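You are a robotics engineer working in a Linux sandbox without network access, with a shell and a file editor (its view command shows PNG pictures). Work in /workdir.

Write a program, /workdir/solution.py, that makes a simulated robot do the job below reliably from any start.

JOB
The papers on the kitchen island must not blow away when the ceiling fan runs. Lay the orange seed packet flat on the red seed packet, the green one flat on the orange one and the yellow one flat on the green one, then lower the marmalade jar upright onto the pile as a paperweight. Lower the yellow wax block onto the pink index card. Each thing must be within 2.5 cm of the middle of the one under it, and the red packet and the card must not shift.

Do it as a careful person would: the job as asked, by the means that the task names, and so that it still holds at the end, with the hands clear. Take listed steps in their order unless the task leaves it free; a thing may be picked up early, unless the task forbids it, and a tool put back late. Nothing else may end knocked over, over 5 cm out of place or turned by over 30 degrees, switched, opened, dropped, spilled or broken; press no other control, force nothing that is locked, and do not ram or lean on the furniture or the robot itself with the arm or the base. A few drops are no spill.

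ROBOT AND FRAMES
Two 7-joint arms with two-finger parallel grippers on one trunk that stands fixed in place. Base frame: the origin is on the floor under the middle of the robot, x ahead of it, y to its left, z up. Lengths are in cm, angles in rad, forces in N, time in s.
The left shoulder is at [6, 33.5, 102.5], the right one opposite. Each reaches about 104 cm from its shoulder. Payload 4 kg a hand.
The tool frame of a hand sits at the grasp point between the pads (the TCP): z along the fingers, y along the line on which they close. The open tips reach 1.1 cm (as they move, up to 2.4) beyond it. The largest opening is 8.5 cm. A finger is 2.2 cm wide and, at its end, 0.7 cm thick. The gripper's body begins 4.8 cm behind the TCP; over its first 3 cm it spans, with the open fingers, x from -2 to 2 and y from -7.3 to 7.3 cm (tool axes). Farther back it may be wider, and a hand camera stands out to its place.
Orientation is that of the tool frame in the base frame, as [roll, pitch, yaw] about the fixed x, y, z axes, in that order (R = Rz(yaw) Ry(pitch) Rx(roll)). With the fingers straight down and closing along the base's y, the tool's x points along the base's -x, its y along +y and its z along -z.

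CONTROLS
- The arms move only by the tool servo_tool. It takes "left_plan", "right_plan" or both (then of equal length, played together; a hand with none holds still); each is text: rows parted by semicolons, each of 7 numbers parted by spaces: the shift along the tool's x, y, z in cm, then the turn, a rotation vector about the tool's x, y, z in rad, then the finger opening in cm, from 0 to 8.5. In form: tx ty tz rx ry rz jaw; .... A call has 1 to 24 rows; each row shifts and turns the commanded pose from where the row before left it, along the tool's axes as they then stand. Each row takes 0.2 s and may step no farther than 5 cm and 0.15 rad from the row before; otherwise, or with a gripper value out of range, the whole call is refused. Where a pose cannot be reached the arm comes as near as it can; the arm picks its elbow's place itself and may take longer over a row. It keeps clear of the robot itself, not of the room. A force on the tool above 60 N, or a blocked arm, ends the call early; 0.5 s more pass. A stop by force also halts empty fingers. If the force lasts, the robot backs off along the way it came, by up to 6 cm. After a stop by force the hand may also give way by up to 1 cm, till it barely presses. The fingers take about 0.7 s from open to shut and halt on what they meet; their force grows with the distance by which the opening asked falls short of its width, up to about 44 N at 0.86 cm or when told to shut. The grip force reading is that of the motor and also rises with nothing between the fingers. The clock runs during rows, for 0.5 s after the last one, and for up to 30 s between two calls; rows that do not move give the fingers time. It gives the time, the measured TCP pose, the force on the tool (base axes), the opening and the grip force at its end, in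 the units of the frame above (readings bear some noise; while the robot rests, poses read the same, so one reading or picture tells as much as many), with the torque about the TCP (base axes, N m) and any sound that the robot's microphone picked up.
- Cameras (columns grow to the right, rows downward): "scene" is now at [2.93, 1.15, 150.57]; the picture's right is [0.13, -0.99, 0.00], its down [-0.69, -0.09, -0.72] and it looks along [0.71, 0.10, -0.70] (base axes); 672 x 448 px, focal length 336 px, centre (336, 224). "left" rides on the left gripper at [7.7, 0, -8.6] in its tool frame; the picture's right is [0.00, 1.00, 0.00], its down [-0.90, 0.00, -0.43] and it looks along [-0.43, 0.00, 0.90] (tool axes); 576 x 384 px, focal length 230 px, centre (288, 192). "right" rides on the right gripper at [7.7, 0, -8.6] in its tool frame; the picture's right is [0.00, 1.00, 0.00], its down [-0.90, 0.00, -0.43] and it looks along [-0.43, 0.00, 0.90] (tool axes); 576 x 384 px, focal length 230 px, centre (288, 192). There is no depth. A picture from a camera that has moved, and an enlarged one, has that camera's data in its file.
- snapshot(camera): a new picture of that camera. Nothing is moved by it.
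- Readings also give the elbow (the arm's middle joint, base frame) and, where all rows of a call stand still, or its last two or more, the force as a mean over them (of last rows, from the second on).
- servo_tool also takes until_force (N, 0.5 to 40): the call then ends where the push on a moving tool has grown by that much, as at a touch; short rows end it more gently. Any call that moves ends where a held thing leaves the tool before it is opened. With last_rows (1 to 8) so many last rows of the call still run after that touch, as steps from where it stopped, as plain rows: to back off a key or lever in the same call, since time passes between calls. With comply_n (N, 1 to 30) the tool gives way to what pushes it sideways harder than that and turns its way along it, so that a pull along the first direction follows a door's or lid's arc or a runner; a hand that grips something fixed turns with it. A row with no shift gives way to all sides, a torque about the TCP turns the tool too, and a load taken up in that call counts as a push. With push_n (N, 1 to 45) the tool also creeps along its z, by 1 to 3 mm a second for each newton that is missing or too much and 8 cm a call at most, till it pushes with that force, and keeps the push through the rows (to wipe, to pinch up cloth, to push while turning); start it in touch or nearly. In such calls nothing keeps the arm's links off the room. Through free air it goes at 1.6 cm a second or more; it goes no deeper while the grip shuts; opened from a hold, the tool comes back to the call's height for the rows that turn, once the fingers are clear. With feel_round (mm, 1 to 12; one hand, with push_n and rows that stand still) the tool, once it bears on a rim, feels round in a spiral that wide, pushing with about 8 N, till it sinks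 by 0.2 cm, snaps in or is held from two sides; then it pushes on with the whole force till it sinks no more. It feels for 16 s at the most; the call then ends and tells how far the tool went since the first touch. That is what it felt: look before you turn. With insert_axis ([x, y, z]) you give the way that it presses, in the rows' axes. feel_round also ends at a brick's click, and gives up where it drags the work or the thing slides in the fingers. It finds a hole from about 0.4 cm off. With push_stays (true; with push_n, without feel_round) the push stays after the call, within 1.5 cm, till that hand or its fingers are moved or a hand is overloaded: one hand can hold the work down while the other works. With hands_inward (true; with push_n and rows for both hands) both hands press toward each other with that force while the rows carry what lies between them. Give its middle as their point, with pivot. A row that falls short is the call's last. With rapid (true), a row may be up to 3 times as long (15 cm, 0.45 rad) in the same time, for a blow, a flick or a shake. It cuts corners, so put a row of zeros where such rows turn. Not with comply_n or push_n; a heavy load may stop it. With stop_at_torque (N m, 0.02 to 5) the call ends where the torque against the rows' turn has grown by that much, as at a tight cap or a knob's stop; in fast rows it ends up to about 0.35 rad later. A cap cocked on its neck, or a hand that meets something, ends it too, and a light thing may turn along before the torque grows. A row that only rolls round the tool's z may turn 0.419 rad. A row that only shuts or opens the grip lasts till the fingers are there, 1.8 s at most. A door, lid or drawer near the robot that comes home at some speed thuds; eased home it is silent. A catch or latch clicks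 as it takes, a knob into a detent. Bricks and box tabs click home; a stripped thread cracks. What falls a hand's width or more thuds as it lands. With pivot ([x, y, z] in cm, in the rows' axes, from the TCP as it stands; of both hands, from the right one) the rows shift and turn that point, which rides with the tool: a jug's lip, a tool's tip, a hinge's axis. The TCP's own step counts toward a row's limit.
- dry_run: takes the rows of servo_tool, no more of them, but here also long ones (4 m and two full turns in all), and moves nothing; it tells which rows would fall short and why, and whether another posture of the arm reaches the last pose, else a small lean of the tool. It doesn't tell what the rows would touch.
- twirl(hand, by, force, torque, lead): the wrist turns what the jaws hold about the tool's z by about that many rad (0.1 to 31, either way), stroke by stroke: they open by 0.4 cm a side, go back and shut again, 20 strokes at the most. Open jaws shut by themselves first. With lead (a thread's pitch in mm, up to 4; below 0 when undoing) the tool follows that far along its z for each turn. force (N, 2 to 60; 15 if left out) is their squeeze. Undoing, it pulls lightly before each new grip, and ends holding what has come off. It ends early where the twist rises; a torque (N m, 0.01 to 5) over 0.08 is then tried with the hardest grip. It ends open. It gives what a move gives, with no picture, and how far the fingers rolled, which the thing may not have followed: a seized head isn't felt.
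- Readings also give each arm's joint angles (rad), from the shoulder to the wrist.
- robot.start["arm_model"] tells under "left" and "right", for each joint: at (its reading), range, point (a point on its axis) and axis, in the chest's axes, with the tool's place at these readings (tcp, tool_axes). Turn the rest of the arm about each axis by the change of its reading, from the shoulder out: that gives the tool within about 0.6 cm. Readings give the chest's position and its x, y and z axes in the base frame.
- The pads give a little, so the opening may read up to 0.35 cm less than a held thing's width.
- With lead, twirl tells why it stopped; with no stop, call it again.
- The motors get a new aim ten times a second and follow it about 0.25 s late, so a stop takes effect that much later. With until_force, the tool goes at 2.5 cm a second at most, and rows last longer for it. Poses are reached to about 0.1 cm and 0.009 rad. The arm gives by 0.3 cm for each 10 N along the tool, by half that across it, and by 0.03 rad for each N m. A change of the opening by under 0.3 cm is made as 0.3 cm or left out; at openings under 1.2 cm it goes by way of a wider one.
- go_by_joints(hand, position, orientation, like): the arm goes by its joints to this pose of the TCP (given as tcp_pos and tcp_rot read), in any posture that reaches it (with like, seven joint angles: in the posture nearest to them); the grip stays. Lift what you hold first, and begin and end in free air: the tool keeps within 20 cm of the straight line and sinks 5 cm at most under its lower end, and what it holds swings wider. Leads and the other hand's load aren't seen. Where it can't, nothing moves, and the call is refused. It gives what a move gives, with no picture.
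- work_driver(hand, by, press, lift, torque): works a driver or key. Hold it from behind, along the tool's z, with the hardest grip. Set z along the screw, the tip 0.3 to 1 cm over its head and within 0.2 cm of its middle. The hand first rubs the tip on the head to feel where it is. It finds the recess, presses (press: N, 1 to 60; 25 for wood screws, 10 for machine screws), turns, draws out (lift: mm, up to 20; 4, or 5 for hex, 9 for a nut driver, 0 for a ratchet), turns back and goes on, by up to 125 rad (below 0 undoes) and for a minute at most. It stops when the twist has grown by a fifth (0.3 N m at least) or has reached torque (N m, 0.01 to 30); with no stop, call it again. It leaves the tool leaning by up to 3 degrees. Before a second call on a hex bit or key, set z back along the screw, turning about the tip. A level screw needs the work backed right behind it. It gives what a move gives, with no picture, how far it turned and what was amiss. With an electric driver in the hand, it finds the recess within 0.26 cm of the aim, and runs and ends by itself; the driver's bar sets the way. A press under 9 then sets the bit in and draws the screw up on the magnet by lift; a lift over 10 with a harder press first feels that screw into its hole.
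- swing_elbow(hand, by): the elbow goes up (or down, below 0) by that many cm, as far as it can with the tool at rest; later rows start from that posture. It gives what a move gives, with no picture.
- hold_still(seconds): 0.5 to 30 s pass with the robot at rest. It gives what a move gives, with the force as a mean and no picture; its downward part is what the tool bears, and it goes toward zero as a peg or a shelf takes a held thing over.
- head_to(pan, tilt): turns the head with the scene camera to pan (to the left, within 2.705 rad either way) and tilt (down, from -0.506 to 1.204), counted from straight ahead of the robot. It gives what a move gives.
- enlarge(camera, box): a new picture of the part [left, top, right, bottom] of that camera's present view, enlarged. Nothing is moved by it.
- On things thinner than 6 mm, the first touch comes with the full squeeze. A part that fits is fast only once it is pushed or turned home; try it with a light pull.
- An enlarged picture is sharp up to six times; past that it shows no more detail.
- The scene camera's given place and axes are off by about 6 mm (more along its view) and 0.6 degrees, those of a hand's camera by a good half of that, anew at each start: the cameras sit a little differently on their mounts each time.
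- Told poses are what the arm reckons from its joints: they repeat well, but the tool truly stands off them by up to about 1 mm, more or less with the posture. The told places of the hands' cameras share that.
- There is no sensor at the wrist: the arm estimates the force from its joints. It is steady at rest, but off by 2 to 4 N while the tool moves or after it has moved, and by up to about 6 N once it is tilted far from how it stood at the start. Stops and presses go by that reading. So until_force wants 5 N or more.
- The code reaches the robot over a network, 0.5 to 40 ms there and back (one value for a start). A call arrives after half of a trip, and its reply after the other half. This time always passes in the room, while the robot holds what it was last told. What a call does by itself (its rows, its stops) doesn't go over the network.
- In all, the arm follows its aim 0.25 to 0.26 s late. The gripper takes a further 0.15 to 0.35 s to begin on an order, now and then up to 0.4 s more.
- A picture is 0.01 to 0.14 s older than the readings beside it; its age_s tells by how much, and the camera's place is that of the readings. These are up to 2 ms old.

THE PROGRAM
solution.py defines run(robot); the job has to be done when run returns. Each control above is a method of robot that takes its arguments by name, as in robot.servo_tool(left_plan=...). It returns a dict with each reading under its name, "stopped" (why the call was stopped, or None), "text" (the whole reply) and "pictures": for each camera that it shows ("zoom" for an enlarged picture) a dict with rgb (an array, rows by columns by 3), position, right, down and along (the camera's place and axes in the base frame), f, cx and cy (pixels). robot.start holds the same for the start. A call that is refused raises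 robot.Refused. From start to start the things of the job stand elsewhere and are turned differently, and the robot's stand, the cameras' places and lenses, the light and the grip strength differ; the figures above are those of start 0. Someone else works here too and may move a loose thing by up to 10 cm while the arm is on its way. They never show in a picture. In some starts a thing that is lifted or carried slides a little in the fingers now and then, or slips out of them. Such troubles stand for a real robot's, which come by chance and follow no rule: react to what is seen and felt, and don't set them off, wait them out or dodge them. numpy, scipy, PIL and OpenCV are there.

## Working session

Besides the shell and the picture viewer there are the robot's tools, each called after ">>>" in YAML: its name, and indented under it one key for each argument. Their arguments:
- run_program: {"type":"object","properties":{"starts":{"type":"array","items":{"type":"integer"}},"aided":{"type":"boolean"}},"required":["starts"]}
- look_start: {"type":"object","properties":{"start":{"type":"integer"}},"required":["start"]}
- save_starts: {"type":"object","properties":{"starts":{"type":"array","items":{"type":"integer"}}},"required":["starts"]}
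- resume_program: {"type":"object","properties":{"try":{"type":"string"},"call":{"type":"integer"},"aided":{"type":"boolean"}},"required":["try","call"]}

Start 0 reads:
time_s: 0.0
left_tcp_pos: [39.97, 22.76, 109.2]
left_tcp_rot: [3.141, 0.0, 3.142]
left_ft_force: [0.0, 0.0, 0.0]
left_ft_torque: [0.0, 0.0, 0.0]
left_width: 8.51
left_grip_force: 0.0
left_joint angles: [-0.063, 0.122, -0.403, 1.592, 0.049, 1.438, 2.798]
left_elbow: [10.81, 33.91, 144.3]
right_tcp_pos: [44.17, -12.8, 106.59]
right_tcp_rot: [3.141, 0.0, 3.141]
right_ft_force: [0.0, 0.0, 0.0]
right_ft_torque: [0.0, 0.0, 0.0]
right_width: 8.51
right_grip_force: 0.1
right_joint angles: [-0.007, 0.379, -0.728, 1.424, 0.251, 1.433, 2.421]
right_elbow: [21.2, -33.8, 141.7]
chest position: [0.0, 0.0, 102.49]
chest axes: [[1.0, -0.0002, 0.0], [0.0002, 1.0, 0.0], [0.0, 0.0, 1.0]]
head pan, tilt: [0.134, 0.773]
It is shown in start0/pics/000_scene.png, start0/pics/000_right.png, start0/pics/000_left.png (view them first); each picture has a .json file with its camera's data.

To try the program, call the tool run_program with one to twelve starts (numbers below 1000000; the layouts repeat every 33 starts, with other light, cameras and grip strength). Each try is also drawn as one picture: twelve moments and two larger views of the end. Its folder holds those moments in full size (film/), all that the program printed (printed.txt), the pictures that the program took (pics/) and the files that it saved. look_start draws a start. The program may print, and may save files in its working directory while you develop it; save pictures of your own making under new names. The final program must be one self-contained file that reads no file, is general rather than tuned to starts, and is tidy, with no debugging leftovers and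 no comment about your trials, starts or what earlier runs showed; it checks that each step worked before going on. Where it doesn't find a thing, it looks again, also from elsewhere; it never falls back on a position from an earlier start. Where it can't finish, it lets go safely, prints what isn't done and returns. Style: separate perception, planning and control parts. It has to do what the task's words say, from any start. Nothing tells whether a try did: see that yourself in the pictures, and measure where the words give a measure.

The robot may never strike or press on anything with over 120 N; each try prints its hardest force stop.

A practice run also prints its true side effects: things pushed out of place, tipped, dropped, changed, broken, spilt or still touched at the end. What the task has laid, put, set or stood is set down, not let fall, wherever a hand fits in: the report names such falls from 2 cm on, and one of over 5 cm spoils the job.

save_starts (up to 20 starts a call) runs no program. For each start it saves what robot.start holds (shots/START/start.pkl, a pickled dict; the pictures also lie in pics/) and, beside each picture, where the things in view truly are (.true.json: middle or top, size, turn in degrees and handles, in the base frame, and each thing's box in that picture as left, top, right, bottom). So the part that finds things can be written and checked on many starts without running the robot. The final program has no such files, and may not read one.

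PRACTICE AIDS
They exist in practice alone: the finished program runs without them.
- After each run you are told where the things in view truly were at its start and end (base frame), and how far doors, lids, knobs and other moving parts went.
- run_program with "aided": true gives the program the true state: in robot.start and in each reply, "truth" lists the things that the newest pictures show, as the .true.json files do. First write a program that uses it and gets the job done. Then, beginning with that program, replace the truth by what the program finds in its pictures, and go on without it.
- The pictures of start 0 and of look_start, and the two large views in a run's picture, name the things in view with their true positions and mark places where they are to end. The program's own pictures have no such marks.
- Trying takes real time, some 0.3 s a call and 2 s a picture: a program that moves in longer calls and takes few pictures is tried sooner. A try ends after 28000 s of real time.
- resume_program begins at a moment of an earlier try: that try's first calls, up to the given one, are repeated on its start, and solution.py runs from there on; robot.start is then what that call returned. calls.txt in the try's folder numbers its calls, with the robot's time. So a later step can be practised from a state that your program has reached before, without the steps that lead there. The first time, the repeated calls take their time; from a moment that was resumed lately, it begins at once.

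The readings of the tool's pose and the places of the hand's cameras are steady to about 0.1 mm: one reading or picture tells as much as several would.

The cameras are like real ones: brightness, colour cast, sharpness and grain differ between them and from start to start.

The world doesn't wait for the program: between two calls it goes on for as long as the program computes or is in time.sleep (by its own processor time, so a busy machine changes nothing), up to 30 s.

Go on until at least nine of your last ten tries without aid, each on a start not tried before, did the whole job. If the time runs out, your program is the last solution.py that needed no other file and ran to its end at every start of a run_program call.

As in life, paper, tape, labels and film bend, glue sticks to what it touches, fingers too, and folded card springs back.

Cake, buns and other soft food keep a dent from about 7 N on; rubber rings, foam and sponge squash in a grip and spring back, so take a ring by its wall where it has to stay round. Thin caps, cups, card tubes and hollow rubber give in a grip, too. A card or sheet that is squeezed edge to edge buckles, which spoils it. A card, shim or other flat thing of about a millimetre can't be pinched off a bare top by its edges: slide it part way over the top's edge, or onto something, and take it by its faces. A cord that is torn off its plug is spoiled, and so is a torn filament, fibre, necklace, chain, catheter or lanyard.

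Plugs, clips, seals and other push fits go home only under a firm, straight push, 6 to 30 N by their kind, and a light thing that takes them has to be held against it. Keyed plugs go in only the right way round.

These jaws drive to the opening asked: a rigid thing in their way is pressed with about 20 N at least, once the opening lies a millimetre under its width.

```bash
cd /workdir; ls -laR . | head -50; cat start0/pics/*.json; nproc; free -g; python3 -c "import cv2, scipy, numpy, sys; print(cv2.__version__, scipy.__version__, numpy.__version__, sys.version)"
```

```text
.:
total 16
drwxr-xr-x  4 agent agent 4096 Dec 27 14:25 .
drwxr-xr-x 22 root  root  4096 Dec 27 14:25 ..
drwxr-xr-x  2 agent agent 4096 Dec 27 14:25 pics
drwxr-xr-x  3 agent agent 4096 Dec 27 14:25 start0

./pics:
total 8
drwxr-xr-x 2 agent agent 4096 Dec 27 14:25 .
drwxr-xr-x 4 agent agent 4096 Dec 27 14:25 ..

./start0:
total 12
drwxr-xr-x 3 agent agent 4096 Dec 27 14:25 .
drwxr-xr-x 4 agent agent 4096 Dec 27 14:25 ..
drwxr-xr-x 2 agent agent 4096 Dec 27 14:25 pics

./start0/pics:
total 1104
drwxr-xr-x 2 agent agent   4096 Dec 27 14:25 .
drwxr-xr-x 3 agent agent   4096 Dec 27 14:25 ..
-rw-r--r-- 1 agent agent    194 Jan  1  1970 000_left.json
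-rw-r--r-- 1 agent agent 339448 Jan  1  1970 000_left.png
-rw-r--r-- 1 agent agent    196 Jan  1  1970 000_right.json
-rw-r--r-- 1 agent agent 285891 Jan  1  1970 000_right.png
-rw-r--r-- 1 agent agent    193 Jan  1  1970 000_scene.json
-rw-r--r-- 1 agent agent 480902 Jan  1  1970 000_scene.png
{"position": [32.29, 22.85, 117.72], "right": [0.0023, 1.0, -0.0001], "down": [0.9032, -0.002, 0.4292], "along": [0.4292, -0.0011, -0.9032], "f": 230.0, "cx": 288.0, "cy": 192.0, "age_s": 0.024}{"position": [36.42, -12.81, 115.38], "right": [0.0021, 1.0, -0.0004], "down": [0.9029, -0.0017, 0.4298], "along": [0.4298, -0.0013, -0.9029], "f": 230.0, "cx": 288.0, "cy": 192.0, "age_s": 0.034}{"position": [2.93, 1.15, 150.57], "right": [0.1331, -0.9911, 0.0], "down": [-0.6926, -0.093, -0.7153], "along": [0.7089, 0.0952, -0.6988], "f": 335.6, "cx": 336.0, "cy": 224.0, "age_s": 0.038}2
               total        used        free      shared  buff/cache   available
Mem:               3           0           3           0           0           3
Swap:              0           0           0
4.12.0 1.16.1 2.3.5 3.13.15 (main, Aug  5 2026, 12:25:43) [GCC 15.3.0]
```

View /workdir/start0/pics/000_scene.png

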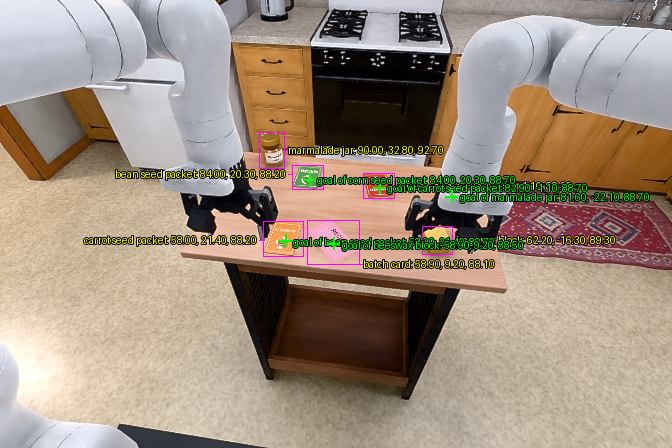

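View /workdir/start0/pics/000_right.png

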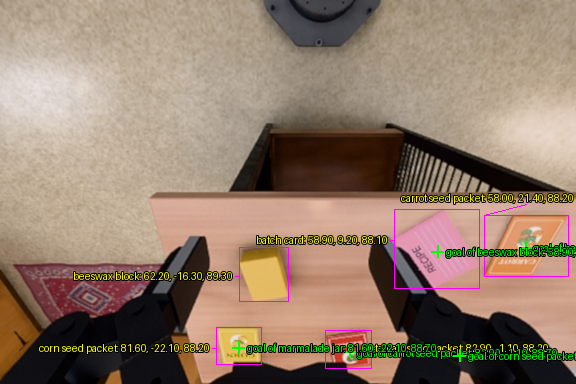

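View /workdir/start0/pics/000_left.png

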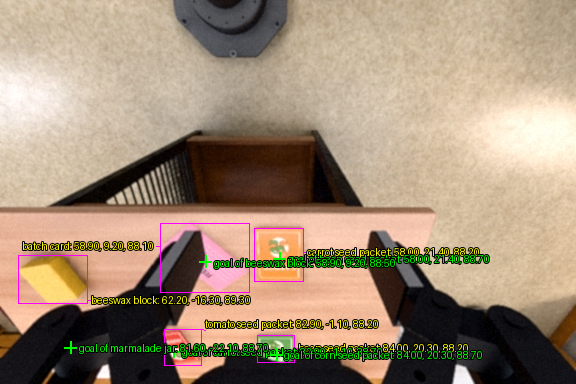

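>>> save_starts:
  starts: [0,1,2,3,4,5,6,7,8,9,10,11,12,13,14,15,16,17,18,19]

```text
shots/0: start.pkl, pics/000_scene.true.json, pics/000_right.true.json, pics/000_left.true.json
shots/1: start.pkl, pics/000_scene.true.json, pics/000_right.true.json, pics/000_left.true.json
shots/2: start.pkl, pics/000_scene.true.json, pics/000_right.true.json, pics/000_left.true.json
shots/3: start.pkl, pics/000_scene.true.json, pics/000_right.true.json, pics/000_left.true.json
shots/4: start.pkl, pics/000_scene.true.json, pics/000_right.true.json, pics/000_left.true.json
shots/5: start.pkl, pics/000_scene.true.json, pics/000_right.true.json, pics/000_left.true.json
shots/6: start.pkl, pics/000_scene.true.json, pics/000_right.true.json, pics/000_left.true.json
shots/7: start.pkl, pics/000_scene.true.json, pics/000_right.true.json, pics/000_left.true.json
shots/8: start.pkl, pics/000_scene.true.json, pics/000_right.true.json, pics/000_left.true.json
shots/9: start.pkl, pics/000_scene.true.json, pics/000_right.true.json, pics/000_left.true.json
shots/10: start.pkl, pics/000_scene.true.json, pics/000_right.true.json, pics/000_left.true.json
shots/11: start.pkl, pics/000_scene.true.json, pics/000_right.true.json, pics/000_left.true.json
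shots/12: start.pkl, pics/000_scene.true.json, pics/000_right.true.json, pics/000_left.true.json
shots/13: start.pkl, pics/000_scene.true.json, pics/000_right.true.json, pics/000_left.true.json
shots/14: start.pkl, pics/000_scene.true.json, pics/000_right.true.json, pics/000_left.true.json
shots/15: start.pkl, pics/000_scene.true.json, pics/000_right.true.json, pics/000_left.true.json
shots/16: start.pkl, pics/000_scene.true.json, pics/000_right.true.json, pics/000_left.true.json
shots/17: start.pkl, pics/000_scene.true.json, pics/000_right.true.json, pics/000_left.true.json
shots/18: start.pkl, pics/000_scene.true.json, pics/000_right.true.json, pics/000_left.true.json
shots/19: start.pkl, pics/000_scene.true.json, pics/000_right.true.json, pics/000_left.true.json
```

```bash
cd /workdir; ls -R shots/0; cat shots/0/pics/000_scene.true.json; echo; python3 -c "
import pickle
d=pickle.load(open('shots/0/start.pkl','rb'))
for k,v in d.items():
    if k=='pictures':
        for c,p in v.items(): print(c,{a:(b if a!='rgb' else b.shape) for a,b in p.items()})
    else: print(k,repr(v))
"
```

```text
shots/0:
pics
start.pkl

shots/0/pics:
000_left.json
000_left.png
000_left.true.json
000_right.json
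000_right.png
000_right.true.json
000_scene.json
000_scene.png
000_scene.true.json
{"time_s": 0.0, "things": [{"name": "carrot seed packet", "centre": [58.0, 21.4, 88.2], "size": [7.5, 11.0, 0.4], "yaw": -90.0, "tilt": 0, "foot_top_z": [88.0, 88.4], "box": [263, 221, 303, 256]}, {"name": "tomato seed packet", "centre": [82.9, -1.1, 88.2], "size": [7.5, 11.0, 0.4], "yaw": 104.0, "tilt": 0, "foot_top_z": [88.0, 88.4], "box": [363, 173, 394, 198]}, {"name": "bean seed packet", "centre": [84.0, 20.3, 88.2], "size": [7.5, 11.0, 0.4], "yaw": -90.0, "tilt": 0, "foot_top_z": [88.0, 88.4], "box": [292, 165, 323, 189]}, {"name": "corn seed packet", "centre": [81.6, -22.1, 88.2], "size": [7.5, 11.0, 0.4], "yaw": -90.0, "tilt": 0, "foot_top_z": [88.0, 88.4]}, {"name": "marmalade jar", "centre": [90.0, 32.8, 92.7], "size": [6.8, 6.5, 9.5], "yaw": -55.0, "tilt": 0, "foot_top_z": [88.0, 97.5], "box": [259, 132, 284, 168]}, {"name": "beeswax block", "centre": [62.2, -16.3, 89.3], "size": [8.0, 5.6, 2.6], "yaw": -168.0, "tilt": 0, "foot_top_z": [88.0, 90.6], "box": [422, 226, 452, 254]}, {"name": "batch card", "centre": [58.9, 9.2, 88.1], "size": [12.7, 7.6, 0.2], "yaw": -140.0, "tilt": 0, "foot_top_z": [88.0, 88.2], "box": [307, 220, 359, 264]}]}
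stopped None
text 'time_s: 0.0\nleft_tcp_pos: [39.97, 22.76, 109.2]\nleft_tcp_rot: [3.141, 0.0, 3.142]\nleft_ft_force: [0.0, 0.0, 0.0]\nleft_ft_torque: [0.0, 0.0, 0.0]\nleft_width: 8.51\nleft_grip_force: 0.0\nleft_joint angles: [-0.063, 0.122, -0.403, 1.592, 0.049, 1.438, 2.798]\nleft_elbow: [10.81, 33.91, 144.3]\nright_tcp_pos: [44.17, -12.8, 106.59]\nright_tcp_rot: [3.141, 0.0, 3.141]\nright_ft_force: [0.0, 0.0, 0.0]\nright_ft_torque: [0.0, 0.0, 0.0]\nright_width: 8.51\nright_grip_force: 0.1\nright_joint angles: [-0.007, 0.379, -0.728, 1.424, 0.251, 1.433, 2.421]\nright_elbow: [21.2, -33.8, 141.7]\nchest position: [0.0, 0.0, 102.49]\nchest axes: [[1.0, -0.0002, 0.0], [0.0002, 1.0, 0.0], [0.0, 0.0, 1.0]]\nhead pan, tilt: [0.134, 0.773]'
time_s 0.0
left_tcp_pos [39.97, 22.76, 109.2]
left_tcp_rot [3.141, 0.0, 3.142]
left_ft_force [0.0, 0.0, 0.0]
left_ft_torque [0.0, 0.0, 0.0]
left_width 8.51
left_grip_force 0.0
left_joint angles [-0.063, 0.122, -0.403, 1.592, 0.049, 1.438, 2.798]
left_elbow [10.81, 33.91, 144.3]
right_tcp_pos [44.17, -12.8, 106.59]
right_tcp_rot [3.141, 0.0, 3.141]
right_ft_force [0.0, 0.0, 0.0]
right_ft_torque [0.0, 0.0, 0.0]
right_width 8.51
right_grip_force 0.1
right_joint angles [-0.007, 0.379, -0.728, 1.424, 0.251, 1.433, 2.421]
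right_elbow [21.2, -33.8, 141.7]
chest position [0.0, 0.0, 102.49]
chest axes [[1.0, -0.0002, 0.0], [0.0002, 1.0, 0.0], [0.0, 0.0, 1.0]]
head pan, tilt [0.134, 0.773]
scene {'position': array([  2.93,   1.15, 150.57]), 'right': array([ 0.1331, -0.9911,  0.    ]), 'down': array([-0.6926, -0.093 , -0.7153]), 'along': array([ 0.7089,  0.0952, -0.6988]), 'f': 335.6, 'cx': 336.0, 'cy': 224.0, 'age_s': 0.038, 'rgb': (448, 672, 3)}
right {'position': array([ 36.42, -12.81, 115.38]), 'right': array([ 2.1e-03,  1.0e+00, -4.0e-04]), 'down': array([ 0.9029, -0.0017,  0.4298]), 'along': array([ 0.4298, -0.0013, -0.9029]), 'f': 230.0, 'cx': 288.0, 'cy': 192.0, 'age_s': 0.034, 'rgb': (384, 576, 3)}
left {'position': array([ 32.29,  22.85, 117.72]), 'right': array([ 2.3e-03,  1.0e+00, -1.0e-04]), 'down': array([ 0.9032, -0.002 ,  0.4292]), 'along': array([ 0.4292, -0.0011, -0.9032]), 'f': 230.0, 'cx': 288.0, 'cy': 192.0, 'age_s': 0.024, 'rgb': (384, 576, 3)}
arm_model {'left': {'at': [-0.06266, 0.12235, -0.40247, 1.59157, 0.04835, 1.43798, 2.79829], 'range': [[-3.05433, 3.05433], [-2.19911, 2.19911], [-3.05433, 3.05433], [0.03491, 2.53073], [-3.05433, 3.05433], [-2.04204, 2.04204], [-3.05433, 3.05433]], 'point': [[6.0, 33.0, -12.84], [5.97, 33.54, 0.0], [8.49, 34.33, 20.88], [10.84, 33.89, 41.79], [30.08, 26.34, 39.05], [39.96, 22.78, 37.65], [39.95, 22.77, 20.9]], 'axis': [[0.0, 0.0, -1.0], [-0.0626, 0.998, 0.0], [0.1218, 0.0076, 0.9925], [0.3303, 0.9427, -0.0478], [0.9332, -0.3338, -0.1329], [0.3368, 0.9416, 0.0002], [-0.0004, 0.0003, -1.0]], 'slides': [False, False, False, False, False, False, False], 'tcp': [39.94, 22.78, 6.7], 'tool_axes': [[-1.0, 0.0002, 0.0004], [0.0002, 1.0, 0.0003], [-0.0004, 0.0003, -1.0]]}, 'right': {'at': [-0.00716, 0.37874, -0.72798, 1.42454, 0.25133, 1.43257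, 2.4213], 'range': [[-3.05433, 3.05433], [-2.19911, 2.19911], [-3.05433, 3.05433], [0.03491, 2.53073], [-3.05433, 3.05433], [-2.04204, 2.04204], [-3.05433, 3.05433]], 'point': [[6.0, -33.0, -12.84], [6.0, -33.54, 0.0], [13.77, -34.23, 19.55], [21.16, -33.81, 39.25], [36.29, -19.72, 36.54], [44.17, -12.79, 35.08], [44.16, -12.78, 18.33]], 'axis': [[0.0, 0.0, 1.0], [0.0072, 1.0, 0.0], [-0.3698, 0.0027, -0.9291], [-0.6129, 0.7509, 0.2461], [-0.7448, -0.653, 0.1377], [-0.6593, 0.7519, -0.0002], [-0.0002, 0.0001, 1.0]], 'slides': [False, False, False, False, False, False, False], 'tcp': [44.16, -12.78, 4.13], 'tool_axes': [[-1.0, 0.0005, -0.0002], [0.0005, 1.0, -0.0001], [0.0002, -0.0001, -1.0]]}}
```

>>> save_starts:
  starts: [20,21,22,23,24,25,26,27,28,29,30,31,32,33,34,35,36,37,38,39]

```text
shots/20: start.pkl, pics/000_scene.true.json, pics/000_right.true.json, pics/000_left.true.json
shots/21: start.pkl, pics/000_scene.true.json, pics/000_right.true.json, pics/000_left.true.json
shots/22: start.pkl, pics/000_scene.true.json, pics/000_right.true.json, pics/000_left.true.json
shots/23: start.pkl, pics/000_scene.true.json, pics/000_right.true.json, pics/000_left.true.json
shots/24: start.pkl, pics/000_scene.true.json, pics/000_right.true.json, pics/000_left.true.json
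shots/25: start.pkl, pics/000_scene.true.json, pics/000_right.true.json, pics/000_left.true.json
shots/26: start.pkl, pics/000_scene.true.json, pics/000_right.true.json, pics/000_left.true.json
shots/27: start.pkl, pics/000_scene.true.json, pics/000_right.true.json, pics/000_left.true.json
shots/28: start.pkl, pics/000_scene.true.json, pics/000_right.true.json, pics/000_left.true.json
shots/29: start.pkl, pics/000_scene.true.json, pics/000_right.true.json, pics/000_left.true.json
shots/30: start.pkl, pics/000_scene.true.json, pics/000_right.true.json, pics/000_left.true.json
shots/31: start.pkl, pics/000_scene.true.json, pics/000_right.true.json, pics/000_left.true.json
shots/32: start.pkl, pics/000_scene.true.json, pics/000_right.true.json, pics/000_left.true.json
shots/33: start.pkl, pics/000_scene.true.json, pics/000_right.true.json, pics/000_left.true.json
shots/34: start.pkl, pics/000_scene.true.json, pics/000_right.true.json, pics/000_left.true.json
shots/35: start.pkl, pics/000_scene.true.json, pics/000_right.true.json, pics/000_left.true.json
shots/36: start.pkl, pics/000_scene.true.json, pics/000_right.true.json, pics/000_left.true.json
shots/37: start.pkl, pics/000_scene.true.json, pics/000_right.true.json, pics/000_left.true.json
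shots/38: start.pkl, pics/000_scene.true.json, pics/000_right.true.json, pics/000_left.true.json
shots/39: start.pkl, pics/000_scene.true.json, pics/000_right.true.json, pics/000_left.true.json
```

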